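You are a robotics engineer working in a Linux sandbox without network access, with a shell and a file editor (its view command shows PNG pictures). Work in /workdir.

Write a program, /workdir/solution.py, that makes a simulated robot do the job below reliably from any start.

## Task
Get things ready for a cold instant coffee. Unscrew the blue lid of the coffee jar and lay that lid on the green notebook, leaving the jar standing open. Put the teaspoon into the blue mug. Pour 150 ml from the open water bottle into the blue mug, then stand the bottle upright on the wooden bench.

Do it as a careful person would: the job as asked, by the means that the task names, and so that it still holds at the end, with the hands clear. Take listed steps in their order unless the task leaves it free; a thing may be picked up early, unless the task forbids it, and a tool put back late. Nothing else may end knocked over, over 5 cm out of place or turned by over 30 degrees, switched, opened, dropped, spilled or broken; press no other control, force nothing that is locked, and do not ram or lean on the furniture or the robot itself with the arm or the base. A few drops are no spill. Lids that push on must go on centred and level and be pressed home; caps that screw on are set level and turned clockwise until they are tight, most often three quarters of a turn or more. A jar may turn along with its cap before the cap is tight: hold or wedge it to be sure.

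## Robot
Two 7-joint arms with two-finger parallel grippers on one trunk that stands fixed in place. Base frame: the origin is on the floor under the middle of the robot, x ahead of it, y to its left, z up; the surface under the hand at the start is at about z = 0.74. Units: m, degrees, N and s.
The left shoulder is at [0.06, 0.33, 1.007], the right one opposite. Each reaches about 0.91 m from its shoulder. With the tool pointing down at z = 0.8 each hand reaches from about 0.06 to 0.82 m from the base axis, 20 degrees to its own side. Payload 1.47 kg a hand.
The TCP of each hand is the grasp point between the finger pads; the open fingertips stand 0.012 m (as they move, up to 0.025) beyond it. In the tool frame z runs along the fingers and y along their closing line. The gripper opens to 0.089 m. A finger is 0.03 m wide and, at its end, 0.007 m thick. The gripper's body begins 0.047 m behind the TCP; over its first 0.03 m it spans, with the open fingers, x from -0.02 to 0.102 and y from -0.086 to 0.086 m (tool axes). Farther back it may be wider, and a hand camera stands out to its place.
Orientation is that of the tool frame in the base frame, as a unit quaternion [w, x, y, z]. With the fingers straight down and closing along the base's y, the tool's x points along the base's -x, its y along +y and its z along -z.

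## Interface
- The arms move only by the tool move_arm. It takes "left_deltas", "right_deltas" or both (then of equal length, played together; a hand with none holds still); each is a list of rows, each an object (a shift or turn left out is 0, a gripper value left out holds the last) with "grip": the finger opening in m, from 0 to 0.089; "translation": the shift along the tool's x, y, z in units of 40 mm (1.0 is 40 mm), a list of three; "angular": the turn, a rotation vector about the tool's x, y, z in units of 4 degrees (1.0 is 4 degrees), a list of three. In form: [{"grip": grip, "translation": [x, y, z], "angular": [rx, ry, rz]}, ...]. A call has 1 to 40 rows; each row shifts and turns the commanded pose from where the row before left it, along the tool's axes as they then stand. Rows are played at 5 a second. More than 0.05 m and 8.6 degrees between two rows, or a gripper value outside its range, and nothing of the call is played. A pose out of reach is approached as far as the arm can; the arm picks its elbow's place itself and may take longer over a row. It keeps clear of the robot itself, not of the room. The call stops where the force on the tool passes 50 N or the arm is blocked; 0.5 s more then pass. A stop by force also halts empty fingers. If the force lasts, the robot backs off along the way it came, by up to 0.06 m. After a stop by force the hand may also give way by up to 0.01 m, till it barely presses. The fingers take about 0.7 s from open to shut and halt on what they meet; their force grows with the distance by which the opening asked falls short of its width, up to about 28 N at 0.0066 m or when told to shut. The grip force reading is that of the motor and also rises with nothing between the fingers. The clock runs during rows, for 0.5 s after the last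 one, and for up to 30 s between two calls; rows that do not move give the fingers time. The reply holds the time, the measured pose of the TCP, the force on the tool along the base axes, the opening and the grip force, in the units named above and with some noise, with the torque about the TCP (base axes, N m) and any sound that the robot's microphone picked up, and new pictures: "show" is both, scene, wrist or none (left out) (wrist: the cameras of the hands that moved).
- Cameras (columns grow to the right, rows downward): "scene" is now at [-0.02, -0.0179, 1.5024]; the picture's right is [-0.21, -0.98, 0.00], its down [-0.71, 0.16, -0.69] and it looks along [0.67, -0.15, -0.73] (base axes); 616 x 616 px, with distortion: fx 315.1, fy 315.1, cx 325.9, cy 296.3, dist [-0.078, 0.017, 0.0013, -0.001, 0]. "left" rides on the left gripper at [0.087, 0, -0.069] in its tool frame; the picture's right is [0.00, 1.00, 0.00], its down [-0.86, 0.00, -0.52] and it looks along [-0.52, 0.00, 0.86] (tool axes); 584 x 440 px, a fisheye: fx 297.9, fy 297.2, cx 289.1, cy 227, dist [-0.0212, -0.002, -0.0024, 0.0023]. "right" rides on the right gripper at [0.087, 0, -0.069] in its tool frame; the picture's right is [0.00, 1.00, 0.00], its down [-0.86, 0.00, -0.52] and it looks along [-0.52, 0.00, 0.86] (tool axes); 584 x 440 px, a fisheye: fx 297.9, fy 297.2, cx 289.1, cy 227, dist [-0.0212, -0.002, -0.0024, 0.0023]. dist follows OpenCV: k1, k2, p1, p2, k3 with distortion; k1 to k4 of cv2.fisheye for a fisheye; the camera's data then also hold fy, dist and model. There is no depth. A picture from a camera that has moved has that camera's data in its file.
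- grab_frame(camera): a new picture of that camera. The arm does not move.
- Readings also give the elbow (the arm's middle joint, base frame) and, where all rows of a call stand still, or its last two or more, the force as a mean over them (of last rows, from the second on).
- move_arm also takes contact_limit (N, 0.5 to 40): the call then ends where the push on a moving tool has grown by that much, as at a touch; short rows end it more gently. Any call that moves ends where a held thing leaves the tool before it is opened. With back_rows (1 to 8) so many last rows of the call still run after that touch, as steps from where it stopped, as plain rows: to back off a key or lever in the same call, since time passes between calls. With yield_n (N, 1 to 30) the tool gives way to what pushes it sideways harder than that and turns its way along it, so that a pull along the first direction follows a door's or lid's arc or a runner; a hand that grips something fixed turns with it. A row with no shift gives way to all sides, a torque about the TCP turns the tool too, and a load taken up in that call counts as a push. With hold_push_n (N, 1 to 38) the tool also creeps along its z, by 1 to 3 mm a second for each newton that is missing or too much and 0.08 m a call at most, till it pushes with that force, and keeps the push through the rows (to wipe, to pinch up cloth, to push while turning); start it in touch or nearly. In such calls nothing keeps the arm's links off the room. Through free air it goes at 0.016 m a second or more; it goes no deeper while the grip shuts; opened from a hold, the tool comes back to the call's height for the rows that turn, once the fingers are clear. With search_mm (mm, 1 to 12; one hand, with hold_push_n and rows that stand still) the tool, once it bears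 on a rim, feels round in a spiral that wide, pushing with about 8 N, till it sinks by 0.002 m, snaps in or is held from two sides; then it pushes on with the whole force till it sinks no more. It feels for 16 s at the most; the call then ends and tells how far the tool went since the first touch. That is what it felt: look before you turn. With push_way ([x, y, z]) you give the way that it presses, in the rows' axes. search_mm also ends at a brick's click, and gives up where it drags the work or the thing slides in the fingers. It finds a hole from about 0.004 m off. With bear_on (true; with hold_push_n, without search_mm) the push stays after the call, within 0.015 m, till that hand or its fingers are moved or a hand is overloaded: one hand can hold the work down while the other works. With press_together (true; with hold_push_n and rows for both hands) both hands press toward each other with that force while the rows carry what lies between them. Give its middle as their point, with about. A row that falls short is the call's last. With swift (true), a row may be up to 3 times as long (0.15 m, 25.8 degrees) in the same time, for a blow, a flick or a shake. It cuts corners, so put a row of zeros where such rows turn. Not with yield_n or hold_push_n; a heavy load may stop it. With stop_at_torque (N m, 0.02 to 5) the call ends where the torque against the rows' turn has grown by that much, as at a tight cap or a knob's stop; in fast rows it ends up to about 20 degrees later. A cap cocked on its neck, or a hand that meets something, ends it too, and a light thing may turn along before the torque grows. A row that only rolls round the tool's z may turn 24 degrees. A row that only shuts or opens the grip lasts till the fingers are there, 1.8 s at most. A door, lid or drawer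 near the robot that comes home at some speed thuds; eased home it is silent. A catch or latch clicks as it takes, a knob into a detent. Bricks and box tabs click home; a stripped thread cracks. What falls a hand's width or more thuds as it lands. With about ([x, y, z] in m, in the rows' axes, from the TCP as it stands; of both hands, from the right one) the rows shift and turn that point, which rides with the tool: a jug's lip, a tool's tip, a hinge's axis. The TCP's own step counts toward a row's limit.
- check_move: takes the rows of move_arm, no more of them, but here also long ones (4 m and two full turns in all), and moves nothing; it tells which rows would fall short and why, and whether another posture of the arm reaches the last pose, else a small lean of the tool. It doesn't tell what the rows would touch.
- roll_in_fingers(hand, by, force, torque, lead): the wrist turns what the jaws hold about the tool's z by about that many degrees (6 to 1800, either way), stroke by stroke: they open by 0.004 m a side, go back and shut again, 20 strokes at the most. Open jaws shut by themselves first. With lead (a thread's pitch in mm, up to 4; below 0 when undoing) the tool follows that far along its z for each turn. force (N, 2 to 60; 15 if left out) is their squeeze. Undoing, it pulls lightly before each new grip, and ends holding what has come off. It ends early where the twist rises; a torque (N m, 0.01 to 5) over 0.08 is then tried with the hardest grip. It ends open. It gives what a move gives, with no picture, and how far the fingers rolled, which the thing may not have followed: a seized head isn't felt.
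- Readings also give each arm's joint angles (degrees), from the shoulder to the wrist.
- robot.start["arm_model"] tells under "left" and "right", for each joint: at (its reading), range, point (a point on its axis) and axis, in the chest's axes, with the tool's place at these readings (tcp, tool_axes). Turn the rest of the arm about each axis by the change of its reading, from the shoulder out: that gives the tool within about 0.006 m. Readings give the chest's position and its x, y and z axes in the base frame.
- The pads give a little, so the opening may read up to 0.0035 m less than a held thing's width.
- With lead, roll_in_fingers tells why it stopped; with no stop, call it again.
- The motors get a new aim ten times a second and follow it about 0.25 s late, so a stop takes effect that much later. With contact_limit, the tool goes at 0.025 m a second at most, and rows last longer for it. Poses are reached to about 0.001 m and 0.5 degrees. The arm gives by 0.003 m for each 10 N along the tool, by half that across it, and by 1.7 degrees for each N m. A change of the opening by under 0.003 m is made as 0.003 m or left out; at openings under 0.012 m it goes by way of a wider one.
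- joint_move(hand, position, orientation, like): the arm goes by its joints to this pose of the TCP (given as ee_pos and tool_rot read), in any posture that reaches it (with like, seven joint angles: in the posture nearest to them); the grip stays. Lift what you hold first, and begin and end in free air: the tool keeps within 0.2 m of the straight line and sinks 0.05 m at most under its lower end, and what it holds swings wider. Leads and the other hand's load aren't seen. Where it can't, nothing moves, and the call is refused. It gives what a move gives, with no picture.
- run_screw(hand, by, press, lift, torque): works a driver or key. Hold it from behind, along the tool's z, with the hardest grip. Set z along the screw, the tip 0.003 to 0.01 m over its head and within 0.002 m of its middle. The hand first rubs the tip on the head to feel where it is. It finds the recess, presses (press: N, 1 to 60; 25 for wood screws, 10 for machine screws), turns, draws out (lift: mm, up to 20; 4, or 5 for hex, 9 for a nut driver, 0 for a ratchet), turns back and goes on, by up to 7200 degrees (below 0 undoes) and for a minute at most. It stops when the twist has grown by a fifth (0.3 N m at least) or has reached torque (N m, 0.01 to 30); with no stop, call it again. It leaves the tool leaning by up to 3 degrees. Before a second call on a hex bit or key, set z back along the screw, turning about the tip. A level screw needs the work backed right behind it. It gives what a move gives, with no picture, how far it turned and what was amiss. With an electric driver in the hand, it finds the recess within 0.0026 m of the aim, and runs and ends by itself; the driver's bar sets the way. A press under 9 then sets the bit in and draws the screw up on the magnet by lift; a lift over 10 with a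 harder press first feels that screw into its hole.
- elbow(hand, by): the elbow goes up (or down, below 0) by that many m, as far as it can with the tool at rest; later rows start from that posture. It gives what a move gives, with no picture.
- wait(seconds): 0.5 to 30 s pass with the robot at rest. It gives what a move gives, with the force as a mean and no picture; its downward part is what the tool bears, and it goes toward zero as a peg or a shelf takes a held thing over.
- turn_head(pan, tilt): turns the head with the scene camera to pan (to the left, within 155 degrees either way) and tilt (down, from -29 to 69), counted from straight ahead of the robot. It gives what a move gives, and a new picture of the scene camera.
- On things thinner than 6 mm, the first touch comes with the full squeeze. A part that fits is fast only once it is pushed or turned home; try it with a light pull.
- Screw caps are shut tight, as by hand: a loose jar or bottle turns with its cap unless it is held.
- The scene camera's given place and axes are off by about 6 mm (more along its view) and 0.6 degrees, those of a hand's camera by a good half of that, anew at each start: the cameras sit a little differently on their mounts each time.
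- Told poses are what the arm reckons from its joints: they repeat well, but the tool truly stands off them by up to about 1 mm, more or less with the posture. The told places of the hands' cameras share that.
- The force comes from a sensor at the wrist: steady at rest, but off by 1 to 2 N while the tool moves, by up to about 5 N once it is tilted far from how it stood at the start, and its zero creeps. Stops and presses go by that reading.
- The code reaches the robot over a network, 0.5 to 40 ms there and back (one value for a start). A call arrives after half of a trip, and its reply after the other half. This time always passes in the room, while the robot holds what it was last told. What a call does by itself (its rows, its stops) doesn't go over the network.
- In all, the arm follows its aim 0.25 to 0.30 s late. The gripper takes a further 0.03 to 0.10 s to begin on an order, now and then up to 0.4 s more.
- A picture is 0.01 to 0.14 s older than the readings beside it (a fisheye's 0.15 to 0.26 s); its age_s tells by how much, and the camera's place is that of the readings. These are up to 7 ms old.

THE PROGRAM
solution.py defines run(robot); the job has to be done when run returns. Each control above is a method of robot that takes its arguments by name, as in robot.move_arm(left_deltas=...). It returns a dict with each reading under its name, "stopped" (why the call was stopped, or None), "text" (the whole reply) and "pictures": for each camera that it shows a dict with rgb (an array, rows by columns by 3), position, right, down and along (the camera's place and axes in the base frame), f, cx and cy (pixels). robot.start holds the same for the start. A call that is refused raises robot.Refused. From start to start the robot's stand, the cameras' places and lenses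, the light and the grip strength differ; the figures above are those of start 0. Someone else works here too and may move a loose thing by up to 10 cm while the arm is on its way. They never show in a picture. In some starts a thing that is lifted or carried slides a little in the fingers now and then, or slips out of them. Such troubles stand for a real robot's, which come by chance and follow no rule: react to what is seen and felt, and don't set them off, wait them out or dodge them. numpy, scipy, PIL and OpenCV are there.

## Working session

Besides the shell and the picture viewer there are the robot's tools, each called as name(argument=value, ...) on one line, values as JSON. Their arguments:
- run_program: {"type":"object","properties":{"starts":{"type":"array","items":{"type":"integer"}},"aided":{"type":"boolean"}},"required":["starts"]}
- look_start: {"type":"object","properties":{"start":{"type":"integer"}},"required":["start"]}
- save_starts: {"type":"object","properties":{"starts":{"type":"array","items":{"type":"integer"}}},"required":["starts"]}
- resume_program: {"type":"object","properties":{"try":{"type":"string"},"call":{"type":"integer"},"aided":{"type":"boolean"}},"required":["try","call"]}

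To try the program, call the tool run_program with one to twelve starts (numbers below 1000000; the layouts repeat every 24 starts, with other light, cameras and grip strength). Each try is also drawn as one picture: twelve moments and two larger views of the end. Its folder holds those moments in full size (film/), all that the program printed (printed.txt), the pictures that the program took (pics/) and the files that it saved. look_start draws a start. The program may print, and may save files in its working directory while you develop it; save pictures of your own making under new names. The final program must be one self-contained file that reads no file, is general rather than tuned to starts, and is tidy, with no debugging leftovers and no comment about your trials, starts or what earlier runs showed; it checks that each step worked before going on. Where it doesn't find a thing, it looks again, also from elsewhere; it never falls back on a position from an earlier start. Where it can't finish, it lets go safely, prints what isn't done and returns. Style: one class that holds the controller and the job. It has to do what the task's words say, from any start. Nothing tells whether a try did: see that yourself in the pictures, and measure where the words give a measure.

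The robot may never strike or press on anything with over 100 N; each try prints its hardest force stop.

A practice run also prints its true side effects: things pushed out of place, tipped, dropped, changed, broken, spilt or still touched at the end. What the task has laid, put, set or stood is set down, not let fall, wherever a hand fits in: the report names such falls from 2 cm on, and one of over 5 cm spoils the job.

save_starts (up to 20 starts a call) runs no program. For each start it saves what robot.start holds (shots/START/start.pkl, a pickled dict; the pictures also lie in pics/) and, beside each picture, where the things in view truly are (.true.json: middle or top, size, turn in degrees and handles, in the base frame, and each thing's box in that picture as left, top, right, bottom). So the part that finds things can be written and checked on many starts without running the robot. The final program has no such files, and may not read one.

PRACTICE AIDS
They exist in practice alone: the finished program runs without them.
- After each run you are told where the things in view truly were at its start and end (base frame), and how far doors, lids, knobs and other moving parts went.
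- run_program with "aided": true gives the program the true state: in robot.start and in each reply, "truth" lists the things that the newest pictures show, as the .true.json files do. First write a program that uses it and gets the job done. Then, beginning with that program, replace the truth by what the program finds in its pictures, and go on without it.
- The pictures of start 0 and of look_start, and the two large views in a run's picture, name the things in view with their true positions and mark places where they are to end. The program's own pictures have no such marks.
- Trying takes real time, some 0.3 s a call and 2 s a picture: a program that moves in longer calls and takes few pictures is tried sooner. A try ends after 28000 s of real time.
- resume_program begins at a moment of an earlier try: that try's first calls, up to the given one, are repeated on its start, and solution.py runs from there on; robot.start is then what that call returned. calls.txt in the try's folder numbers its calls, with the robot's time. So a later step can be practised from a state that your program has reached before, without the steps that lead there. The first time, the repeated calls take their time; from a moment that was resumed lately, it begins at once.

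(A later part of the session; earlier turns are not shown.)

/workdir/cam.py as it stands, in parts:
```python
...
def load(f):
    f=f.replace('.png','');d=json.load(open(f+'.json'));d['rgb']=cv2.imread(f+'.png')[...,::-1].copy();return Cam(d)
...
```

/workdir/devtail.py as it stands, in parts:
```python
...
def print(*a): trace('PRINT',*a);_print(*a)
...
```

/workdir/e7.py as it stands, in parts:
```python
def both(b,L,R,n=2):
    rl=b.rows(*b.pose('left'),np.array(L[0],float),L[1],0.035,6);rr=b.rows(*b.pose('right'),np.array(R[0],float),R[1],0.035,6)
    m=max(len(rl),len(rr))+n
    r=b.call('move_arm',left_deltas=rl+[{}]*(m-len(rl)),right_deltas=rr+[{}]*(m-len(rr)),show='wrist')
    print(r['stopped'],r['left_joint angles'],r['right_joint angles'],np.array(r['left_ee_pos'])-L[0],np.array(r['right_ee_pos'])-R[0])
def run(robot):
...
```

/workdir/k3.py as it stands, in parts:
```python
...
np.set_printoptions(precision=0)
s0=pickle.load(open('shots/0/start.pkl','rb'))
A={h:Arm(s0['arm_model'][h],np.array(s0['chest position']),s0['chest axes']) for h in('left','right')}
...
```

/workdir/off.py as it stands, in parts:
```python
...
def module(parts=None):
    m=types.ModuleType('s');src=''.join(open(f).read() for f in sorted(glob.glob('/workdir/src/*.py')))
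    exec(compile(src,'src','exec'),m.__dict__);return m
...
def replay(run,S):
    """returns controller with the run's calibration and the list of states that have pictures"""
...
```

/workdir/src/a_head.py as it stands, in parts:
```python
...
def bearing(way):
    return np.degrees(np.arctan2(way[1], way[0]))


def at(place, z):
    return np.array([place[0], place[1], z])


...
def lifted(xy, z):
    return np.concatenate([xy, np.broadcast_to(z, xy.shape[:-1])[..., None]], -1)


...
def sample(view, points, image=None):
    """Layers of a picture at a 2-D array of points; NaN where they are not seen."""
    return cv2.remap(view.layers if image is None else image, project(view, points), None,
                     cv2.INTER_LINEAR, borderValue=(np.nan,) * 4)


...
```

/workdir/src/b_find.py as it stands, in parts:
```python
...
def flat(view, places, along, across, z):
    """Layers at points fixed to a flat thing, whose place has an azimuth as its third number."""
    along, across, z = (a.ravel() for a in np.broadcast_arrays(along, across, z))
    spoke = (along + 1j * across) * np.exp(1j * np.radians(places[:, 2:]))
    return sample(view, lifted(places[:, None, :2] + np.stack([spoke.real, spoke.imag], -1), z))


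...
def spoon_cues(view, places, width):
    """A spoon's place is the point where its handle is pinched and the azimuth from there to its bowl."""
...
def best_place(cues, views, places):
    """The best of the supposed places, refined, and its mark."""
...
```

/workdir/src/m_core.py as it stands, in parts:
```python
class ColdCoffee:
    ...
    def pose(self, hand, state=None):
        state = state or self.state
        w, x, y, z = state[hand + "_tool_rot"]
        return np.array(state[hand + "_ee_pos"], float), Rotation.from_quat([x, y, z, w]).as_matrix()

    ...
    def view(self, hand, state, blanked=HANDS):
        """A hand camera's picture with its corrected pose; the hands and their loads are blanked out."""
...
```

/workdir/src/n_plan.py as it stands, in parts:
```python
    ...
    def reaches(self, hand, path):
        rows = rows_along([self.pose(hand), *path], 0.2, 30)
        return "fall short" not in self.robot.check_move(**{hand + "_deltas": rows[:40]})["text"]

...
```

```bash
cd /workdir; cat src/c_water.py; cat off.py; cat pv.py; cat devtail.py; cat mk.sh; cat x0.py
```

```text
# ---------------------------------------------------------------- water
# Outer radius of the bottle by the height of the standing bottle.
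BOTTLE_WALL = np.array([[0.74, 0.032], [0.872, 0.032], [0.88, 0.03], [0.89, 0.027], [0.9, 0.0235], [0.91, 0.02],
                        [0.92, 0.016], [0.93, 0.0128], [BOTTLE_TOP, 0.012]]).T
BOTTLE_GRASP, HIGHEST_GRASP, BOTTLE_HOLD, BOTTLE_LIFT = 0.85, 0.866, aim(90, 4), 0.024
LIP = np.array([0.011, 0, BOTTLE_TOP])
MUG_FLOOR, MUG_ML_PER_M = 0.75, 3630
LEVELS = np.arange(0.754, 0.828, 0.0005)
WANTED_ML = 150
# The bottle pours until its water has sunk to the lip, so each further degree lets out a limited amount.
# Nothing runs out at the resting tilt, and even a full bottle gives less than is wanted at the first one.
RESTING_TILT, FIRST_TILT, LAST_TILT = 60, 79, 95
USUAL_ML_PER_DEGREE, MOST_ML_PER_DEGREE = 20, 28


def bottle_radius(z):
    return np.interp(z, *BOTTLE_WALL)


def bottle_parts(grasp):
    """Body, shoulder and neck of a bottle held at that height, as points in the tool frame."""
    z = np.arange(BENCH, BOTTLE_TOP + 0.001, 0.0106)
    return [(tube(bottle_radius(part), part) - grasp * UP) @ BOTTLE_HOLD for part in (z[:14], z[13:19], z[18:])]


def bottle_grasp(view, pose):
    """At what height a hand holds the bottle, going by the orange ring on its neck, or None."""
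    grasps = BOTTLE_GRASP + np.arange(-0.008, 0.04, 0.0005)
    ring = 0.0155 * np.array([heading(azimuth) for azimuth in range(-150, -29, 10)]) - grasps[:, None, None] * UP
    below, on, above = (sample(view, pose[0] + (ring + z * UP) @ BOTTLE_HOLD @ pose[1].T)[..., TINT]
                        for z in (0.9335, 0.9385, 0.9435))
    marks = np.nan_to_num(np.tanh((np.minimum(below, above) - on) / 0.4)).mean(1)
    return np.average(grasps, weights=ramp(marks / marks.max(), 0.7, 1)) if marks.max() > 0.35 else None


def tipped(mug, azimuth, tilt, grasp):
    """Tool pose that tips the bottle toward azimuth, as low as it can be beside or over the mug."""
    back = 0.008 + 0.08 * ramp(tilt, 66, 20)
    axes = turn("z", azimuth) @ turn("y", tilt)
    z = np.arange(BENCH, BOTTLE_TOP, 0.002)
    ahead, _, up = turn("y", tilt) @ (np.stack([bottle_radius(z), 0 * z, z], 1) - LIP).T
    floor = np.interp(back - ahead, [0.047, 0.062], [MUG_TOP + 0.011, BENCH + BOTTLE_LIFT])
    lip = at(mug, max((floor - up).max(), MUG_TOP + 0.021)) - back * heading(azimuth)
    return lip + axes @ (grasp * UP - LIP), axes @ BOTTLE_HOLD



def rim_cues(view, places, width):
    near = step(view, places, 0.0383, MUG_TOP, np.arange(-72, 73, 6), 0.6 * width, 0)
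    far = step(view, places, MUG_RADIUS, MUG_TOP, np.arange(96, 265, 6), 0.6 * width, 0)
    return [np.tanh((near[..., LIGHT] - near[..., TINT]) / 0.6), np.tanh(np.hypot(far[..., LIGHT], far[..., TINT]) / 0.4)]


def inner_wall(view, mug):
    """Colours on the far inner wall of the mug, one row for each of LEVELS; NaN where it is hidden."""
    mug = locate(rim_cues, [view], mug, 0.005)[0]
    spokes = np.array([heading(bearing(mug - view.place[:2]) + angle)[:2] for angle in range(-60, 61, 2)])
    radius = np.interp(LEVELS, [MUG_FLOOR, MUG_TOP], [0.0335, 0.035])
    points = lifted(mug + radius[:, None, None] * spokes, LEVELS[:, None])
    in_mouth = points + ((MUG_TOP - LEVELS) / (view.place[2] - LEVELS))[:, None, None] * (view.place - points)
    colours = sample(view, points, view.rgb)
    colours[np.linalg.norm(in_mouth[..., :2] - mug, axis=-1) > 0.034] = np.nan
    return colours


def water_line(before, after, low, high):
    """Height between low and high below which new water has changed the look of the wall, or None."""
    dry = LEVELS > 0.81
    change = after * np.nanmedian(before[dry] / (after[dry] + 1e-3)) - before
    unseen = 0 * change[..., 0]
    change = np.linalg.norm(cv2.blur(np.nan_to_num(change), (5, 5)), axis=-1) + unseen
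    fall = np.tanh((np.roll(change, 3, 0) - np.roll(change, -3, 0)) / 15)
    marks = np.nansum(fall, 1) / np.maximum(np.isfinite(fall).sum(1), 20)
    marks *= (LEVELS > max(low, LEVELS[5])) & (LEVELS < high)
    if marks.max() < 0.27:
        return None
    peak = np.abs(LEVELS - LEVELS[marks.argmax()]) < 0.004
    return np.average(LEVELS, weights=peak * ramp(marks / marks.max(), 0.6, 1))
# offline helpers: rebuild states from saved pictures
import json,glob,pickle,cv2,numpy as np,importlib.util,sys,types,os
from scipy.spatial.transform import Rotation
np.set_printoptions(precision=4,suppress=True,linewidth=180)
def module(parts=None):
    m=types.ModuleType('s');src=''.join(open(f).read() for f in sorted(glob.glob('/workdir/src/*.py')))
    exec(compile(src,'src','exec'),m.__dict__);return m
CT=np.array([[0,1,0],[-0.8557,0,-0.5175],[-0.5175,0,0.8557]])
def pic(f):
    f=f.replace('.png','');d=json.load(open(f+'.json'));d['rgb']=cv2.imread(f+'.png')[...,::-1].copy();return d
def state(files,gap=0.0888):
    st={'pictures':{}}
    for h,y in(('left',2),('right',-2)):
        st[h+'_ee_pos']=[0,y,3];st[h+'_tool_rot']=[1,0,0,0];st[h+'_finger_gap']=gap
    for f in files:
        h='left' if 'left' in os.path.basename(f) else 'right';d=pic(f);st['pictures'][h]=d
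        M=np.array([d['right'],d['down'],d['along']]);R=Rotation.from_matrix(M.T@CT)
        st[h+'_ee_pos']=np.array(d['position'])-R.apply([0.087,0,-0.069]);x,y,z,w=R.as_quat();st[h+'_tool_rot']=[w,x,y,z]
    return st
def show(v,g=0.6):return (255*np.clip(np.nan_to_num(v.rgb,nan=0)/255,0,1)**g).astype(np.uint8)[...,::-1].copy()
def replay(run,S):
    """returns controller with the run's calibration and the list of states that have pictures"""
    log,ex=pickle.load(open(f'{run}/log.pkl','rb'))
    files={h:sorted(glob.glob(f'{run}/pics/*_{h}.png')) for h in('left','right')};k={'left':0,'right':0};out=[]
    for st in log:
        for h in('left','right'):
            if h in st['pictures']:
                while np.abs(np.array(json.load(open(files[h][k[h]][:-3]+'json'))['position'])-st['pictures'][h]['position']).max()>2e-4:k[h]+=1
                st['pictures'][h]['rgb']=cv2.imread(files[h][k[h]])[...,::-1].copy();st['pictures'][h]['file']=files[h][k[h]];k[h]+=1
        if st['pictures']:out.append(st)
    c=S.ColdCoffee(types.SimpleNamespace(start=log[0]));c.mount=ex['mount'];c.gains=ex['gains'];c.log=log;c.extra=ex.get('extra')
    return c,out
def sideview(S,v,rgb,ax,z0=0.73,z1=0.965,w=0.05,res=0.00025,gam=0.55,prof=None):
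    d=np.array([ax[0]-v.place[0],ax[1]-v.place[1],0]);d/=np.linalg.norm(d);r=np.array([d[1],-d[0],0])
    u=np.arange(-w,w,res);z=np.arange(z1,z0,-res)
    X=np.array([ax[0],ax[1],0])+u[None,:,None]*r+z[:,None,None]*np.array([0,0,1])
    im=(255*(cv2.remap(rgb,S.project(v,X),None,cv2.INTER_CUBIC)/255.)**gam).astype(np.uint8)[...,::-1].copy()
    for zz in np.arange(np.ceil(z0*100)/100,z1,0.01):
        y=int(round((z1-zz)/res));cv2.putText(im,'%.2f'%zz,(2,y+4),0,0.35,(0,255,255),1)
        for uu in np.arange(-0.04,0.041,0.01): cv2.circle(im,(int(round((uu+w)/res)),y),1,(0,0,255),-1)
    return im
def unroll(S,v,rgb,ax,rad,z0,z1,res=0.00025,span=80,gam=0.55,far=False):
    a0=np.arctan2(v.place[1]-ax[1],v.place[0]-ax[0])+(np.pi if far else 0)
    a=a0+np.radians(np.linspace(-span,span,300));z=np.arange(z1,z0,-res);r=rad(z) if callable(rad) else rad+0*z
    X=np.stack(np.broadcast_arrays(ax[0]+r[:,None]*np.cos(a),ax[1]+r[:,None]*np.sin(a),z[:,None]),-1)
    im=(255*(cv2.remap(rgb,S.project(v,X),None,cv2.INTER_CUBIC)/255.)**gam).astype(np.uint8)[...,::-1].copy()
    for zz in np.arange(np.ceil(z0*100)/100,z1,0.01):
        y=int(round((z1-zz)/res));cv2.putText(im,'%.2f'%zz,(2,y+4),0,0.35,(0,255,255),1)
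        for x in(75,150,225):cv2.circle(im,(x,y),1,(0,0,255),-1)
    return im
def topview(S,v,rgb,ctr,z,w=0.05,res=0.00025,gam=0.5,circles=()):
    u=np.arange(w,-w,-res);X=S.lifted(S.grid(u,u)+ctr,z)
    im=(255*(cv2.remap(rgb,S.project(v,X),None,cv2.INTER_CUBIC)/255.)**gam).astype(np.uint8)[...,::-1].copy()
    for r in circles:
        for a in np.radians(np.arange(0,360,15)):cv2.circle(im,(int(round((w+r*np.cos(a))/res)),int(round((w+r*np.sin(a))/res))),1,(0,0,255),-1)
    return im
def rebuild(run,S,gaps=(0.02,0.064)):
    import re
    ns=sorted({os.path.basename(f)[:3] for f in glob.glob(f'{run}/pics/*.png')})
    sts=[]
    for n in ns:
        st=state([f for f in glob.glob(f'{run}/pics/{n}_*.png') if 'scene' not in f]);st['n']=int(n);sts.append(st)
    c=S.ColdCoffee(types.SimpleNamespace(start=sts[0]))
    views=[c.view(h,s) for s in sts[:4] for h in S.HANDS]
    c.gains={h:S.white_balance([v for v in views if v.hand==h]) for h in S.HANDS};c.mount=S.mount_errors(views)
    for st in sts[-19:]:st['left_finger_gap'],st['right_finger_gap']=gaps
    return c,sts
def plot(curves,w=420,h=300,title='',yl=None,marks=()):
    im=np.full((h,w,3),255,np.uint8);x0=min(c[0].min() for c in curves);x1=max(c[0].max() for c in curves)
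    y0,y1=yl or (min(np.nanmin(c[1]) for c in curves),max(np.nanmax(c[1]) for c in curves))
    f=lambda x,y:np.stack([(x-x0)/(x1-x0)*(w-1),(y1-y)/(y1-y0)*(h-20)+10],-1)
    for x in np.arange(np.ceil(x0*100)/100,x1,0.01):
        p=int(f(x,0)[0]);cv2.line(im,(p,0),(p,h),(220,220,220));cv2.putText(im,'%.2f'%x,(p-12,h-2),0,0.33,(0,0,0))
    cv2.line(im,(0,int(f(x0,0)[1])),(w,int(f(x0,0)[1])),(180,180,180))
    for k,(x,y) in enumerate(curves):
        ok=np.isfinite(y);cv2.polylines(im,[(f(x[ok],y[ok])*8).astype(np.int32)],False,[(255,0,0),(0,150,0),(0,0,255),(0,0,0),(200,0,200),(0,160,200)][k%6],1,cv2.LINE_AA,3)
    cv2.putText(im,'%s %.2f..%.2f'%(title,y0,y1),(4,12),0,0.4,(0,0,0));cv2.rectangle(im,(0,0),(w-1,h-1),(0,0,0));return im
# pv.py run cols scale call[l|r]...
from off import *
run=glob.glob('runs/'+sys.argv[1]+'*')[0];S=module();c,sts=replay(run,S);ims=[];sc=float(sys.argv[3]);cols=int(sys.argv[2])
for a in sys.argv[4:]:
    h={'l':'left','r':'right'}[a[-1]];st=[s for s in sts if s['n']>=int(a[:-1]) and h in s['pictures']][0]
    im=cv2.resize((255*(st['pictures'][h]['rgb']/255.)**0.65).astype(np.uint8)[...,::-1],None,fx=sc,fy=sc,interpolation=cv2.INTER_AREA).copy()
    cv2.putText(im,'%d%s'%(st['n'],h[0]),(3,14),0,0.5,(0,255,255),1);ims.append(im)
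while len(ims)%cols:ims.append(0*ims[0])
cv2.imwrite('v/a.png',np.vstack([np.hstack(ims[i:i+cols]) for i in range(0,len(ims),cols)]))


# ---- development recorder
import pickle as _pk,copy as _cp,base64 as _b64,traceback as _tb
np.set_printoptions(precision=4,suppress=True,linewidth=170,legacy='1.25')
_T=[];_R=[None]
def trace(*a): _T.append('%d '%_R[0].n+' '.join(('%.3f'%x if isinstance(x,float) else str(x)) for x in a))
def _wrap(name,fmt):
    f=globals()[name]
    def g(*a,**k):
        r=f(*a,**k);trace(name,*fmt(a,r));return r
    globals()[name]=g
_wrap('locate',lambda a,r:(getattr(a[0],'__name__','lid')[:-5] or 'lid',len(a[1]),a[3],r[0],float(r[1]),np.round((r[0]-a[2][:len(r[0])])[:2]*1000)))
_wrap('water_line',lambda a,r:(r and '%.4f'%r,))
_wrap('bottle_grasp',lambda a,r:(r and '%.4f'%r,))
_wrap('stem_azimuth',lambda a,r:(float(r[0]),float(r[1])))
def _wrapm(name,fmt):
    f=getattr(ColdCoffee,name)
    def g(s,*a,**k):
        r=f(s,*a,**k);t=fmt(s,a,r)
        if t:trace(name,*t)
        return r
    setattr(ColdCoffee,name,g)
_wrapm('stays',lambda s,a,r:None if r else (a[0],'NO'))
_wrapm('lower',lambda s,a,r:(a[0],r,s.pose(a[0])[0]))
_wrapm('take',lambda s,a,r:(a[1],s.gap(a[0])))
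_wrapm('make_room',lambda s,a,r:a)
_wrapm('pour_share',lambda s,a,r:(float(s.steepest),float(s.poured),s.pour_azimuth))
_print=print
def print(*a): trace('PRINT',*a);_print(*a)
class _Rec:
    def __init__(s,r): s.r=r;s.start=r.start;s.Refused=r.Refused;s.log=[];s.n=0;s.c=None;s.keep('start',{},r.start)
    def keep(s,name,k,st):
        d={a:b for a,b in st.items() if a not in('pictures','arm_model')}
        d['pictures']={h:{a:b for a,b in p.items() if a!='rgb'} for h,p in st.get('pictures',{}).items()}
        d['call']=name;d['n']=s.n;d['opts']={a:(b if 'deltas' not in a else len(b)) for a,b in k.items()};s.log.append(d)
        if st.get('stopped'):trace('STOP',st['stopped'][:90])
        if st.get('heard'):trace('HEARD',st['heard'])
    def mem(s): s.log[-1]['mem']=_cp.deepcopy({a:b for a,b in vars(s.c).items() if a not in('robot','state','extra')})
    def __getattr__(s,name):
        def f(**k):
            s.mem();st=getattr(s.r,name)(**k);s.n+=1;s.keep(name,k,st);return st
        return f
    def save(s,**extra): open('trace.txt','w').write('\n'.join(_T)+'\n');s.mem();_pk.dump((s.log,extra),open('log.pkl','wb'))
def run(robot):
    r=_R[0]=_Rec(robot);c=Dev(r);r.c=c
    if 'RESUME' in globals(): vars(c).update(_pk.loads(_b64.b64decode(RESUME)))
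    try: c.go()
    except Exception: trace(_tb.format_exc());_print(_tb.format_exc()[-400:])
    finally: r.save(mount=c.mount,gains=c.gains,extra=getattr(c,'extra',None))
#!/bin/bash
# mk.sh X.py [run call]
cat src/*.py "$1" devtail.py > solution.py
if [ -n "$2" ]; then python3 - "$2" "$3" >> solution.py <<'P'
import sys,pickle,base64,glob
log,ex=pickle.load(open(glob.glob(f'/workdir/runs/{sys.argv[1]}*')[0]+'/log.pkl','rb'))
print('RESUME=%r'%base64.b64encode(pickle.dumps(log[int(sys.argv[2])]['mem'])))
P
fi
python3 -c "import solution"

class Dev(ColdCoffee):
    def go(s): s.run()
```

```bash
cd /workdir; cat runs/024_start10/trace.txt | cut -c1-150 | awk '$1>=82' | grep -v "locate rim" | head -120; python3 - <<'P'
from off import *
S=module();c,sts=replay('runs/024_start10',S)
for st in c.log[266:]:
    if st['n']<292 or st['n']>339: print(st['n'],st['call'],st['opts'],np.array(st['left_ee_pos']) if 'left_ee_pos' in st else '',np.array(st.get('left_joint angles',[])),st['text'][:260].replace('\n',' ') if st['call']=='check_move' else '')
P
```

```text
82 locate spoon 1 0.045 [   0.3475    0.2306 -161.3206] 0.320 [ 17. -37.]
82 stays spoon NO
83 PRINT Trying again: the spoon is not where it was.
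94 locate spoon 4 0.150 [  0.2565   0.2184 -93.1619] 0.561 [-74. -49.]
107 locate mug 2 0.045 [ 0.3539 -0.1026] 0.727 [ 1. -0.]
107 locate bottle 2 0.045 [0.5409 0.0484] 0.843 [-0. -1.]
112 locate spoon 1 0.045 [  0.2557   0.2198 -91.5896] 0.891 [-1.  1.]
114 locate spoon 1 0.045 [  0.2556   0.22   -91.8462] 0.820 [-1.  2.]
116 locate spoon 1 0.045 [  0.2535   0.2201 -90.1582] 0.803 [-3.  2.]
118 locate spoon 1 0.045 [  0.2497   0.2198 -87.8774] 0.802 [-7.  1.]
119 STOP stopped in row 8 (left hand): the force on the tool changed by as much as was asked; the c
119 lower left True [0.2568 0.2249 0.7678]
121 take spoon 0.007
129 STOP stopped in row 3 (left hand): the held thing left the tool; the commanded pose is now the 
129 HEARD thud
131 PRINT Trying again: the spoon has slipped out of the fingers.
145 locate spoon 4 0.150 [   0.3811    0.2642 -166.1402] 0.478 [141.  54.]
145 locate spoon 2 0.150 [   0.3823    0.2672 -171.199 ] 0.652 [142.  57.]
158 locate mug 2 0.045 [ 0.3544 -0.1023] 0.716 [2. 0.]
158 locate bottle 2 0.045 [0.541  0.0484] 0.850 [ 0. -1.]
163 locate spoon 1 0.045 [   0.3841    0.2652 -169.1329] 0.590 [ 2. -2.]
165 locate spoon 1 0.045 [   0.3809    0.2658 -169.1927] 0.612 [-1. -1.]
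167 locate spoon 1 0.045 [   0.3845    0.2722 -166.4192] 0.572 [2. 5.]
169 locate spoon 1 0.045 [   0.3828    0.2593 -177.2315] 0.512 [ 1. -8.]
170 STOP stopped in row 8 (left hand): the force on the tool changed by as much as was asked; the c
170 lower left True [0.3891 0.2685 0.768 ]
172 take spoon 0.008
181 locate mug 2 0.045 [ 0.3493 -0.1014] 0.687 [-3.  1.]
183 locate mug 2 0.045 [ 0.349  -0.1012] 0.716 [-4.  1.]
185 locate mug 2 0.045 [ 0.349  -0.1006] 0.728 [-4.  2.]
187 locate mug 2 0.045 [ 0.3494 -0.0994] 0.611 [-3.  3.]
189 STOP stopped in row 16 (left hand): the force on the tool changed by as much as was asked; the 
189 lower left True [ 0.3551 -0.1015  0.8479]
196 locate mug 1 0.045 [ 0.3536 -0.1016] 0.778 [1. 1.]
199 stem_azimuth 20.000 0.946
206 locate mug 2 0.045 [ 0.354  -0.1024] 0.730 [1. 0.]
206 locate bottle 2 0.045 [0.541  0.0482] 0.838 [-0. -1.]
213 locate bottle 2 0.045 [0.5415 0.0506] 0.668 [1. 1.]
215 locate bottle 2 0.045 [0.541  0.0493] 0.687 [-0.  0.]
217 locate bottle 2 0.045 [0.5417 0.0498] 0.672 [1. 1.]
219 locate bottle 2 0.045 [0.5415 0.049 ] 0.608 [ 1. -0.]
221 locate bottle 2 0.045 [0.5386 0.0483] 0.632 [-2. -1.]
222 take bottle 0.064
224 bottle_grasp 0.8512
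233 locate mug 1 0.045 [ 0.3509 -0.0991] 0.688 [-2.  3.]
236 bottle_grasp 0.8553
239 locate mug 1 0.045 [ 0.3512 -0.0992] 0.761 [-1.  3.]
240 bottle_grasp 0.8552
242 locate mug 1 0.045 [ 0.3507 -0.0982] 0.706 [-2.  4.]
243 bottle_grasp 0.8549
245 locate mug 1 0.045 [ 0.3509 -0.0996] 0.872 [-2.  3.]
246 bottle_grasp 0.8544
251 locate mug 1 0.045 [ 0.3509 -0.0998] 0.853 [-2.  3.]
251 water_line 0.7668
251 pour_share 79.000 61.027 20
252 bottle_grasp 0.8545
257 locate mug 1 0.045 [ 0.3503 -0.0996] 0.870 [-2.  3.]
257 water_line 0.7834
257 pour_share 82.178 121.196 20
258 bottle_grasp 0.8545
263 locate mug 1 0.045 [ 0.3507 -0.099 ] 0.839 [-2.  3.]
263 water_line 0.7881
263 pour_share 83.206 138.287 20
264 bottle_grasp 0.8543
269 locate mug 1 0.045 [ 0.3503 -0.0986] 0.811 [-2.  4.]
269 water_line 0.7910
269 pour_share 83.625 148.709 20
280 PRINT Trying again: the left hand has no clear way.
290 PRINT Trying again: the left hand has no clear way.
300 PRINT Trying again: the left hand has no clear way.
310 PRINT Trying again: the left hand has no clear way.
320 PRINT Trying again: the left hand has no clear way.
330 PRINT Giving up: the left hand has no clear way. Not done: standing the bottle on the bench.
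340 PRINT The left hand stays where it is: the left hand has no clear way.
343 STOP stopped in row 19 (right hand): the force on the tool changed by as much as was asked; the
343 lower right True [0.5405 0.0493 0.8586]
266 move_arm {'right_deltas': 11} [ 0.2395 -0.0077  0.9392] [-46.6   5.  144.4 169.3  65.9 -57.4 -16.7] 
267 wait {'seconds': 5} [ 0.2395 -0.0077  0.9392] [-46.6   5.  144.4 169.3  65.9 -57.4 -16.7] 
268 move_arm {'right_deltas': 12} [ 0.2395 -0.0077  0.9392] [-46.6   5.  144.4 169.3  65.9 -57.4 -16.7] 
269 move_arm {'left_deltas': 2, 'show': 'wrist'} [ 0.2394 -0.0077  0.9392] [-46.6   4.9 144.4 169.3  65.9 -57.4 -16.7] 
270 move_arm {'right_deltas': 31} [ 0.2395 -0.0077  0.9392] [-46.6   5.  144.4 169.3  65.9 -57.4 -16.7] 
271 check_move {'left_deltas': 5}  [] left hand would fall short: row 1, 2, 3, 4, 5 (row 1: the arm would meet the robot's body; short by 0.041 m and 19.0 degrees; another posture of the arm reaches the last pose)
272 check_move {'left_deltas': 7}  [] left hand would fall short: row 4, 5, 6, 7 (row 4: joint 6, 7 at its end (1 is at the shoulder); short by 0.042 m and 21.0 degrees; another posture of the arm reaches the last pose)
273 check_move {'left_deltas': 7}  [] left hand would fall short: row 4, 5, 6, 7 (row 4: joint 6, 7 at its end (1 is at the shoulder); short by 0.044 m and 22.0 degrees; another posture of the arm reaches the last pose)
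274 check_move {'left_deltas': 8}  [] left hand would fall short: row 4, 5, 6, 7, 8 (row 4: joint 6, 7 at its end (1 is at the shoulder); short by 0.042 m and 21.0 degrees; another posture of the arm reaches the last pose)
275 elbow {'hand': 'left', 'by': 0.3} [ 0.2395 -0.0077  0.9392] [-46.6   5.  144.4 169.3  65.9 -57.4 -16.7] 
276 check_move {'left_deltas': 5}  [] left hand would fall short: row 1, 2, 3, 4, 5 (row 1: the arm would meet the robot's body; short by 0.041 m and 19.0 degrees; another posture of the arm reaches the last pose)
277 check_move {'left_deltas': 7}  [] left hand would fall short: row 4, 5, 6, 7 (row 4: joint 6, 7 at its end (1 is at the shoulder); short by 0.042 m and 21.0 degrees; another posture of the arm reaches the last pose)
278 check_move {'left_deltas': 7}  [] left hand would fall short: row 4, 5, 6, 7 (row 4: joint 6, 7 at its end (1 is at the shoulder); short by 0.044 m and 22.0 degrees; another posture of the arm reaches the last pose)
279 check_move {'left_deltas': 8}  [] left hand would fall short: row 4, 5, 6, 7, 8 (row 4: joint 6, 7 at its end (1 is at the shoulder); short by 0.042 m and 21.0 degrees; another posture of the arm reaches the last pose)
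280 elbow {'hand': 'left', 'by': 0.3} [ 0.2395 -0.0077  0.9392] [-46.6   5.  144.4 169.3  65.9 -57.4 -16.7] 
281 check_move {'left_deltas': 5}  [] left hand would fall short: row 1, 2, 3, 4, 5 (row 1: the arm would meet the robot's body; short by 0.041 m and 19.0 degrees; another posture of the arm reaches the last pose)
282 check_move {'left_deltas': 7}  [] left hand would fall short: row 4, 5, 6, 7 (row 4: joint 6, 7 at its end (1 is at the shoulder); short by 0.042 m and 21.0 degrees; another posture of the arm reaches the last pose)
283 check_move {'left_deltas': 7}  [] left hand would fall short: row 4, 5, 6, 7 (row 4: joint 6, 7 at its end (1 is at the shoulder); short by 0.044 m and 22.0 degrees; another posture of the arm reaches the last pose)
284 check_move {'left_deltas': 8}  [] left hand would fall short: row 4, 5, 6, 7, 8 (row 4: joint 6, 7 at its end (1 is at the shoulder); short by 0.042 m and 21.0 degrees; another posture of the arm reaches the last pose)
285 elbow {'hand': 'left', 'by': 0.3} [ 0.2395 -0.0077  0.9392] [-46.6   5.  144.4 169.3  65.9 -57.4 -16.7] 
286 check_move {'left_deltas': 5}  [] left hand would fall short: row 1, 2, 3, 4, 5 (row 1: the arm would meet the robot's body; short by 0.041 m and 19.0 degrees; another posture of the arm reaches the last pose)
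287 check_move {'left_deltas': 7}  [] left hand would fall short: row 4, 5, 6, 7 (row 4: joint 6, 7 at its end (1 is at the shoulder); short by 0.042 m and 21.0 degrees; another posture of the arm reaches the last pose)
288 check_move {'left_deltas': 7}  [] left hand would fall short: row 4, 5, 6, 7 (row 4: joint 6, 7 at its end (1 is at the shoulder); short by 0.044 m and 22.0 degrees; another posture of the arm reaches the last pose)
289 check_move {'left_deltas': 8}  [] left hand would fall short: row 4, 5, 6, 7, 8 (row 4: joint 6, 7 at its end (1 is at the shoulder); short by 0.042 m and 21.0 degrees; another posture of the arm reaches the last pose)
290 elbow {'hand': 'left', 'by': 0.3} [ 0.2395 -0.0077  0.9392] [-46.6   5.  144.4 169.3  65.9 -57.4 -16.7] 
291 check_move {'left_deltas': 5}  [] left hand would fall short: row 1, 2, 3, 4, 5 (row 1: the arm would meet the robot's body; short by 0.041 m and 19.0 degrees; another posture of the arm reaches the last pose)
340 elbow {'hand': 'left', 'by': 0.3} [ 0.2395 -0.0077  0.9392] [-46.6   5.  144.4 169.3  65.9 -57.4 -16.7] 
341 check_move {'right_deltas': 5}  [] every row is in reach
342 move_arm {'right_deltas': 22, 'contact_limit': 12} [ 0.2395 -0.0077  0.9392] [-46.5   5.  144.3 169.3  65.9 -57.4 -16.7] 
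343 move_arm {'right_deltas': 31, 'contact_limit': 4} [ 0.2395 -0.0077  0.9392] [-46.5   5.  144.3 169.3  65.9 -57.5 -16.7] 
344 move_arm {'right_deltas': 1} [ 0.2394 -0.0077  0.9392] [-46.5   5.  144.3 169.3  65.9 -57.4 -16.7] 
345 move_arm {'right_deltas': 4, 'contact_limit': 8} [ 0.2394 -0.0077  0.9392] [-46.4   5.  144.3 169.3  65.9 -57.5 -16.7] 
346 check_move {'right_deltas': 4}  [] every row is in reach
347 move_arm {'right_deltas': 12, 'contact_limit': 12} [ 0.2394 -0.0077  0.9392] [-46.4   5.  144.2 169.3  65.9 -57.5 -16.7] 
348 move_arm {'right_deltas': 8} [ 0.2396 -0.0076  0.9392] [-46.4   5.  144.2 169.3  65.9 -57.5 -16.7] 
349 elbow {'hand': 'right', 'by': 0.3} [ 0.2394 -0.0078  0.9392] [-46.4   5.  144.2 169.3  65.9 -57.5 -16.7] 
```

```bash
cd /workdir; python3 - <<'P'
from off import *
np.set_printoptions(precision=3)
S=module();c,sts=replay('runs/024_start10',S)
last=None
for st in c.log[80:240]:
    if 'left_ee_pos' not in st: continue
    j=np.array(st['left_joint angles'])
    if last is None or np.abs(j-last).max()>12:
        p,R=c.pose('left',st);z=R[:,2]
        print(st['n'],st['call'],p,'az%.0f pitch%.0f'%(S.bearing(z),-np.degrees(np.arcsin(z[2]))),j.round().astype(int),np.array(st['left_elbow']));last=j
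am=pickle.load(open('shots/0/start.pkl','rb'))['arm_model']
print(am)
P
```

```text
80 move_arm [0.329 0.275 0.848] az-89 pitch45 [  15  -18  -34  161   41   56 -136] [0.019 0.372 1.299]
85 move_arm [0.398 0.415 0.983] az-112 pitch32 [   4   18  -44  107   35  115 -158] [0.188 0.358 1.274]
91 move_arm [0.252 0.435 0.996] az-65 pitch30 [ -19  -37  -49  149   24   91 -125] [-0.093  0.32   1.262]
96 move_arm [0.37 0.26 1.08] az63 pitch90 [  22  -32   -7  127   -4   84 -163] [-0.038  0.377  1.284]
110 move_arm [0.327 0.247 1.008] az-121 pitch72 [  17  -34  -11  141   11   80 -143] [-0.054  0.375  1.278]
111 move_arm [0.257 0.225 0.885] az-93 pitch45 [   4  -45  -20  174   34   64 -122] [-0.11   0.359  1.249]
115 move_arm [0.257 0.225 0.813] az-93 pitch45 [  -1  -24   -9  175   53   54 -144] [-0.009  0.337  1.296]
117 move_arm [0.258 0.225 0.776] az-93 pitch45 [   3  -10  -10  173   64   49 -157] [0.06  0.339 1.305]
125 move_arm [0.24  0.209 0.855] az30 pitch46 [ 75 -39   1 176 -47  66 -46] [0.021 0.469 1.267]
129 move_arm [0.24  0.21  0.934] az30 pitch46 [ 77 -53   2 170 -40  82 -59] [0.012 0.528 1.224]
131 move_arm [0.18  0.175 1.006] az30 pitch46 [ 82 -48  13 155 -28  95 -58] [0.022 0.51  1.241]
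133 move_arm [0.319 0.378 0.997] az-115 pitch30 [ 70 -91 -74 125 -19 105 -82] [0.006 0.623 1.017]
142 move_arm [0.225 0.393 0.997] az-85 pitch30 [ 26 -98 -70 148 -16  99 -75] [-0.182  0.502  0.986]
147 move_arm [0.37  0.259 1.08 ] az135 pitch90 [  97  -62  -45  123  -41  106 -121] [0.128 0.566 1.175]
148 elbow [0.369 0.259 1.079] az135 pitch90 [  36  -33  -17  127   -9   85 -157] [-0.025  0.412  1.28 ]
161 move_arm [0.377 0.263 1.007] az-173 pitch73 [  37  -18  -25  125   -2   87 -162] [0.037 0.375 1.3  ]
162 move_arm [0.388 0.269 0.885] az-171 pitch45 [  25   18  -23  113   13   96 -175] [0.193 0.291 1.27 ]
168 move_arm [0.389 0.268 0.775] az-171 pitch45 [  12   29   -8  116   12   80 -175] [0.246 0.299 1.237]
176 move_arm [0.367 0.259 0.856] az30 pitch46 [-95  45 127 170 -91  72 -53] [0.085 0.519 1.236]
180 move_arm [ 0.336 -0.108  0.97 ] az20 pitch46 [-62 -15 133 112 -37  65 -70] [0.042 0.213 1.28 ]
188 move_arm [ 0.356 -0.102  0.869] az19 pitch68 [-80 -19 140 118 -14  45 -88] [0.069 0.191 1.27 ]
191 move_arm [ 0.32  -0.114  0.94 ] az20 pitch68 [-74 -12 140 113 -17  58 -84] [0.065 0.225 1.285]
193 move_arm [0.338 0.019 0.99 ] az16 pitch76 [-79  20 138 129 -30  66 -93] [0.106 0.386 1.296]
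194 move_arm [0.371 0.26  1.081] az90 pitch90 [ -94   53  137  124  -34   99 -130] [0.079 0.544 1.213]
195 elbow [0.371 0.26  1.081] az90 pitch90 [-139   34  160  126  -11   86 -155] [-0.019  0.423  1.278]
202 elbow [0.37  0.26  1.079] az-116 pitch90 [-152   32  169  127   -6   84 -161] [-0.034  0.39   1.283]
208 move_arm [0.604 0.222 0.997] az-110 pitch30 [-162  -43  135   74   72  118 -132] [0.289 0.295 1.194]
231 move_arm [ 0.239 -0.006  0.995] az-40 pitch28 [-48  19 150 163  80 -60 -40] [0.115 0.352 1.299]
232 move_arm [ 0.239 -0.008  0.939] az-40 pitch28 [-47   5 145 169  66 -57 -17] [0.07  0.296 1.303]
{'left': {'at': [40.36, -20.35, -5.57, 118.74, -2.08, 81.57, -144.62], 'range': [[-175.0, 175.0], [-116.0, 118.0], [-175.0, 175.0], [-3.0, 181.0], [-175.0, 175.0], [-95.0, 178.0], [-175.0, 175.0]], 'point': [[0.06, 0.33, 0.0], [0.06, 0.33, 0.0], [-0.0176, 0.396, 0.2747], [0.023, 0.3681, 0.2929], [0.3099, 0.1673, 0.319], [0.3099, 0.1673, 0.319], [0.3719, 0.1235, 0.2219]], 'axis': [[0.0, 0.0, -1.0], [0.6476, 0.762, 0.0], [0.265, -0.2252, -0.9376], [0.5752, 0.8173, -0.0338], [-0.806, 0.5733, 0.1474], [0.5798, 0.8147, 0.002], [-0.0005, -0.0021, 1.0]], 'slides': [False, False, False, False, False, False, False], 'tcp': [0.3719, 0.1238, 0.0722], 'tool_axes': [[-1.0, 0.001, -0.0005], [0.001, 1.0, 0.0021], [0.0005, 0.0021, -1.0]]}, 'right': {'at': [63.23, -34.69, -24.93, 121.74, -13.88, 90.41, -137.71], 'range': [[-175.0, 175.0], [-116.0, 118.0], [-175.0, 175.0], [-3.0, 181.0], [-175.0, 175.0], [-95.0, 178.0], [-175.0, 175.0]], 'point': [[0.06, -0.33, 0.0], [0.06, -0.33, 0.0], [-0.0151, -0.4789, 0.2409], [0.0223, -0.4539, 0.268], [0.288, -0.2378, 0.3454], [0.288, -0.2378, 0.3454], [0.3443, -0.1868, 0.2484]], 'axis': [[0.0, 0.0, 1.0], [-0.8928, 0.4505, 0.0], [-0.2564, -0.5081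, 0.8222], [-0.6535, 0.7179, 0.2399], [0.7405, 0.672, 0.0063], [-0.672, 0.7405, 0.0], [-0.0005, -0.0005, -1.0]], 'slides': [False, False, False, False, False, False, False], 'tcp': [0.3442, -0.1869, 0.0986], 'tool_axes': [[-1.0, 0.0011, 0.0005], [0.0011, 1.0, -0.0005], [-0.0005, -0.0005, -1.0]]}}
```

```bash
cd /workdir; cut -c1-150 runs/024_start17/trace.txt | awk '$1>=70' | head -40; python3 pv.py 024_start17 3 0.75 86l 86r 92l 92r 104l 104r
```

```text
73 locate mug 2 0.045 [ 0.3478 -0.0998] 0.650 [-4.  1.]
73 locate bottle 2 0.045 [0.5406 0.0494] 0.856 [ 1. -1.]
78 locate spoon 1 0.045 [  0.3298   0.2677 -90.1405] 0.732 [-6. -0.]
80 locate spoon 1 0.045 [  0.3297   0.2674 -89.9144] 0.776 [-6. -1.]
82 locate spoon 1 0.045 [   0.3582    0.2289 -176.9542] 0.394 [ 22. -39.]
82 stays spoon NO
83 PRINT Trying again: the spoon is not where it was.
94 locate spoon 4 0.150 [  0.2924   0.3074 -99.3648] 0.394 [-43.  39.]
94 locate spoon 2 0.150 [  0.2915   0.3066 -98.8109] 0.393 [-44.  38.]
94 locate spoon 2 0.150 [  0.293    0.3077 -99.4606] 0.419 [-43.  39.]
109 locate spoon 6 0.250 [  0.292    0.3064 -99.9551] 0.420 [-44.  38.]
109 locate spoon 3 0.250 [  0.2911   0.3062 -98.9617] 0.390 [-45.  38.]
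109 locate spoon 3 0.250 [  0.2928   0.3097 -98.9656] 0.455 [-43.  41.]
132 locate spoon 6 0.700 [   0.5628    0.1867 -182.2956] 0.363 [227. -82.]
132 locate spoon 3 0.700 [   0.5634    0.1866 -181.76  ] 0.373 [228. -82.]
132 locate spoon 3 0.700 [   0.563     0.1928 -178.2443] 0.424 [227. -75.]
132 PRINT Trying again: the spoon is not to be seen.
142 locate spoon 4 0.150 [  0.292    0.3097 -98.8918] 0.356 [-44.  41.]
142 locate spoon 2 0.150 [ 0.2903  0.0211 67.373 ] 0.379 [ -46. -247.]
142 locate spoon 2 0.150 [  0.2972   0.3291 -91.9266] 0.398 [-39.  61.]
157 locate spoon 6 0.250 [  0.2914   0.3057 -99.8993] 0.426 [-44.  37.]
157 locate spoon 3 0.250 [  0.4802   0.2633 -81.2516] 0.371 [144.  -5.]
157 locate spoon 3 0.250 [  0.2925   0.3074 -97.7554] 0.440 [-43.  39.]
180 locate spoon 6 0.700 [  0.5649   0.187  178.3734] 0.366 [229. -81.]
180 locate spoon 3 0.700 [   0.5634    0.1868 -182.3337] 0.381 [228. -81.]
180 locate spoon 3 0.700 [   0.4111    0.1008 -180.0263] 0.406 [  75. -167.]
180 PRINT Trying again: the spoon is not to be seen.
190 locate spoon 4 0.150 [  0.2923   0.3091 -99.7317] 0.377 [-44.  41.]
190 locate spoon 2 0.150 [  0.2906   0.3047 -98.6592] 0.416 [-45.  37.]
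190 locate spoon 2 0.150 [  0.482    0.266  -84.0839] 0.509 [146.  -2.]
205 locate spoon 6 0.250 [   0.2908    0.3059 -100.0857] 0.412 [-45.  38.]
205 locate spoon 3 0.250 [  0.291    0.3061 -98.8628] 0.397 [-45.  38.]
205 locate spoon 3 0.250 [   0.2913    0.3065 -100.0118] 0.437 [-44.  38.]
228 locate spoon 6 0.700 [   0.5652    0.1867 -182.3726] 0.356 [229. -81.]
228 locate spoon 3 0.700 [ 0.5977  0.1994 38.1601] 0.355 [262. -69.]
228 locate spoon 3 0.700 [   0.5628    0.1932 -178.0973] 0.418 [227. -75.]
228 PRINT Trying again: the spoon is not to be seen.
238 locate spoon 4 0.150 [  0.2929   0.3114 -99.398 ] 0.367 [-43.  43.]
238 locate spoon 2 0.150 [ 0.2918  0.0228 66.8431] 0.359 [ -44. -245.]
238 locate spoon 2 0.150 [  0.2926   0.31   -99.4467] 0.408 [-43.  42.]
```

View /workdir/v/a.png

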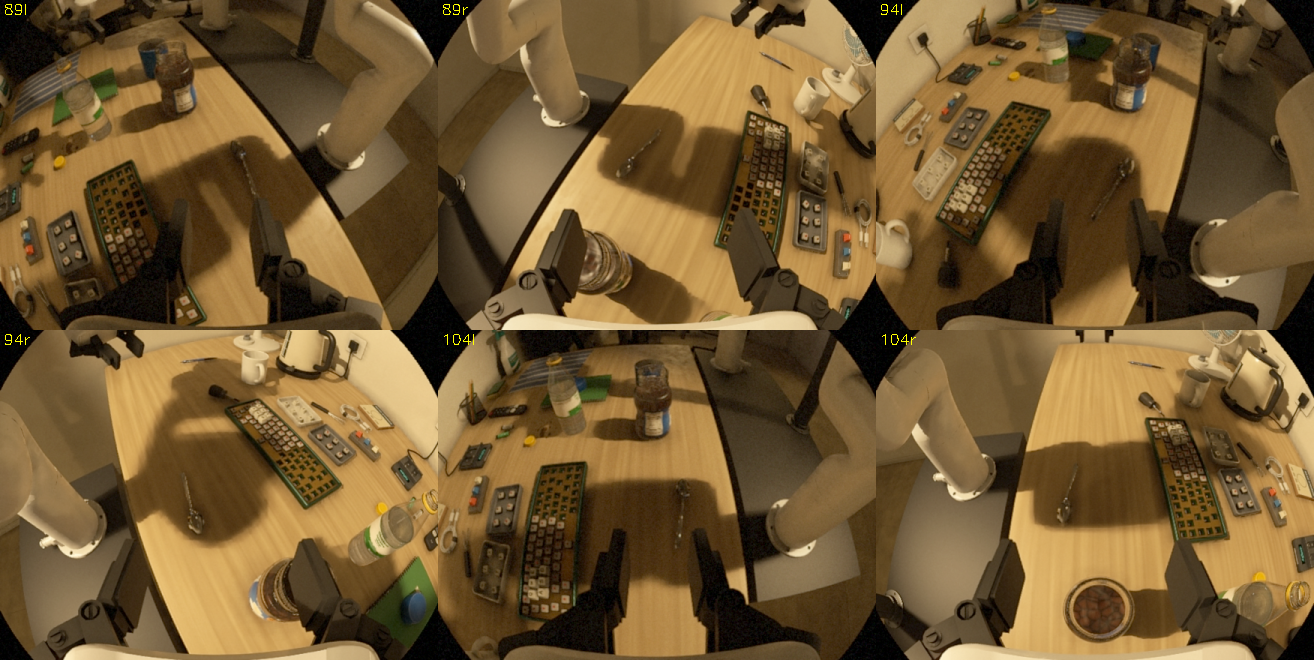

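```bash
cd /workdir; cat > k1.py <<'P'
from off import *
np.set_printoptions(precision=2)
S=module()
for run,pl,rng in (('024_start17',[0.292,0.307,-99],(84,135)),('024_start17',[0.3297,0.2675,-90],(76,81)),('024_start10',[0.2557,0.2198,-91.6],(84,119)),('024_start10',[0.3823,0.2662,-169.5],(132,170))):
    c,sts=replay('runs/'+run,S);print(run,pl)
    for st in sts:
        if not rng[0]<=st['n']<=rng[1]:continue
        for h in st['pictures']:
            c.load={};v=c.view(h,st)
            p,m=S.best_place(S.spoon_cues,[v],np.array([pl]))
            k=S.spoon_cues(v,p[None],0.002)
            sp=S.at(p,0.75)
            print(st['n'],h[0],'d%.2f'%np.linalg.norm(v.place-sp),'m%.2f'%m,np.array([np.nanmean(x) for x in k]),'seen',[int(np.isfinite(x).sum()) for x in k],'light %.0f'%np.exp(np.nanmean(S.flat(v,p[None],0.03,np.array([-0.03,0.03]),0.74)[...,2])),'edge %.2f'%np.nanmean(S.flat(v,p[None],np.linspace(-0.04,0.08,9),np.array([[-0.03],[0.03]]),0.74)[...,3]))
P
python3 k1.py 2>/dev/null
```

```text
024_start17 [0.292, 0.307, -99]
89 r d0.44 m0.32 [0.29 0.17 0.75] seen [16, 16, 20] light 29 edge 0.14
89 l d0.40 m0.38 [0.32 0.26 0.75] seen [16, 16, 14] light 28 edge 0.42
94 r d0.42 m0.52 [0.35 0.35 1.14] seen [16, 16, 20] light 31 edge 0.18
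94 l d0.39 m0.40 [0.26 0.55 0.62] seen [16, 16, 18] light 25 edge 0.60
99 r d0.44 m0.33 [0.21 0.18 0.81] seen [16, 16, 20] light 30 edge 0.16
99 l d0.42 m0.33 [0.22 0.17 0.84] seen [16, 16, 20] light 29 edge 0.40
104 r d0.43 m0.46 [0.32 0.32 0.96] seen [16, 16, 20] light 29 edge 0.13
104 l d0.40 m0.39 [0.41 0.25 0.76] seen [16, 16, 14] light 27 edge 0.54
109 r d0.41 m0.75 [0.67 0.68 1.02] seen [16, 16, 20] light 28 edge 0.11
109 l d0.38 m0.47 [0.4  0.59 0.53] seen [13, 16, 19] light 27 edge 0.42
114 r d0.44 m0.30 [0.24 0.15 0.77] seen [16, 16, 20] light 26 edge 0.20
114 l d0.42 m0.29 [0.23 0.17 0.67] seen [16, 16, 20] light 28 edge 0.44
119 r d0.44 m0.44 [0.31 0.38 0.85] seen [16, 16, 20] light 33 edge 0.11
119 l d0.40 m0.43 [0.38 0.36 0.67] seen [16, 16, 12] light 30 edge 0.34
132 r d0.42 m0.68 [0.59 0.54 1.13] seen [16, 16, 20] light 33 edge 0.10
132 l d0.38 m0.45 [0.34 0.62 0.57] seen [15, 16, 18] light 27 edge 0.51
024_start17 [0.3297, 0.2675, -90]
78 l d0.25 m0.73 [0.71 0.7  0.83] seen [16, 16, 13] light 23 edge 0.44
80 l d0.21 m0.78 [0.74 0.72 0.96] seen [16, 16, 12] light nan edge 0.31
024_start10 [0.2557, 0.2198, -91.6]
89 r d0.41 m0.58 [0.84 0.57 0.52] seen [7, 9, 20] light 160 edge 0.16
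89 l d0.45 m0.57 [0.84 0.64 0.44] seen [16, 16, 20] light 141 edge 0.22
94 r d0.38 m0.62 [0.91 0.7  0.48] seen [16, 16, 20] light 118 edge 0.08
94 l d0.42 m0.60 [0.75 0.9  0.43] seen [16, 16, 19] light 124 edge 0.17
107 r d0.62 m0.62 [0.66 0.58 0.67] seen [16, 16, 16] light 127 edge 0.24
107 l d0.40 m0.77 [0.85 0.83 0.72] seen [16, 16, 20] light 135 edge 0.17
112 l d0.24 m0.90 [0.94 0.88 0.9 ] seen [16, 16, 20] light 145 edge 0.03
114 l d0.21 m0.82 [0.93 0.78 0.8 ] seen [16, 16, 17] light nan edge 0.01
116 l d0.17 m0.84 [0.94 0.81 0.92] seen [16, 16, 9] light nan edge 0.01
118 l d0.14 m0.74 [0.86 0.66 0.84] seen [16, 16, 10] light 144 edge 0.00
024_start10 [0.3823, 0.2662, -169.5]
136 r d0.43 m0.53 [0.88 0.42 0.5 ] seen [16, 16, 20] light 132 edge 0.02
136 l d0.38 m0.66 [0.94 0.9  0.74] seen [6, 7, 8] light nan edge 0.03
145 r d0.48 m0.53 [0.53 0.62 0.49] seen [16, 16, 20] light 132 edge 0.09
145 l d0.42 m0.63 [0.69 0.6  0.64] seen [8, 9, 20] light 128 edge 0.04
158 r d0.67 m0.04 [ 0.11  0.12 -0.01] seen [16, 16, 20] light 68 edge 0.62
158 l d0.41 m0.48 [0.49 0.39 0.71] seen [16, 16, 20] light 125 edge 0.13
163 l d0.24 m0.59 [0.51 0.44 1.07] seen [16, 16, 20] light 25 edge 0.24
165 l d0.21 m0.61 [0.52 0.48 1.03] seen [16, 16, 16] light nan edge 0.27
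167 l d0.17 m0.55 [0.48 0.44 0.93] seen [15, 16, 10] light nan edge 0.33
169 l d0.14 m0.49 [0.7  0.41 0.93] seen [16, 16, 5] light 36 edge 0.14
```

```bash
cd /workdir; cat > k2.py <<'P'
from off import *
S=module();ims=[]
for run,pl,calls in (('024_start17',[0.292,0.307,-99],('89r','94r','99l','104r','109r','114l')),('024_start17',[0.3297,0.2675,-90],('78l','80l')),('024_start10',[0.2557,0.2198,-91.6],('89l','112l')),('024_start10',[0.3823,0.2662,-169.5],('136r','145l','163l','165l','167l','169l'))):
    c,sts=replay('runs/'+run,S)
    for a in calls:
        h={'l':'left','r':'right'}[a[-1]];st=[s for s in sts if s['n']==int(a[:-1])][0];v=c.view(h,st)
        p,m=S.best_place(S.spoon_cues,[v],np.array([pl]))
        al=np.arange(0.11,-0.075,-0.0005);ac=np.arange(-0.04,0.04,0.0005)
        sp=(al[:,None]+1j*ac)*np.exp(1j*np.radians(p[2]));X=S.lifted(p[:2]+np.stack([sp.real,sp.imag],-1),0.75)
        im=np.nan_to_num(S.sample(v,X,v.rgb));im=im/np.median(im[im>0])*70
        im=(255*np.clip(im/255,0,1)**0.7).astype(np.uint8)[...,::-1].copy();cv2.putText(im,a+' %.2f'%m,(3,14),0,0.5,(0,255,255),1);ims.append(im)
cv2.imwrite('v/a.png',np.vstack([np.hstack(ims[:8]),np.hstack(ims[8:])]))
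P
python3 k2.py 2>/dev/null
```

```text
(no output)
```

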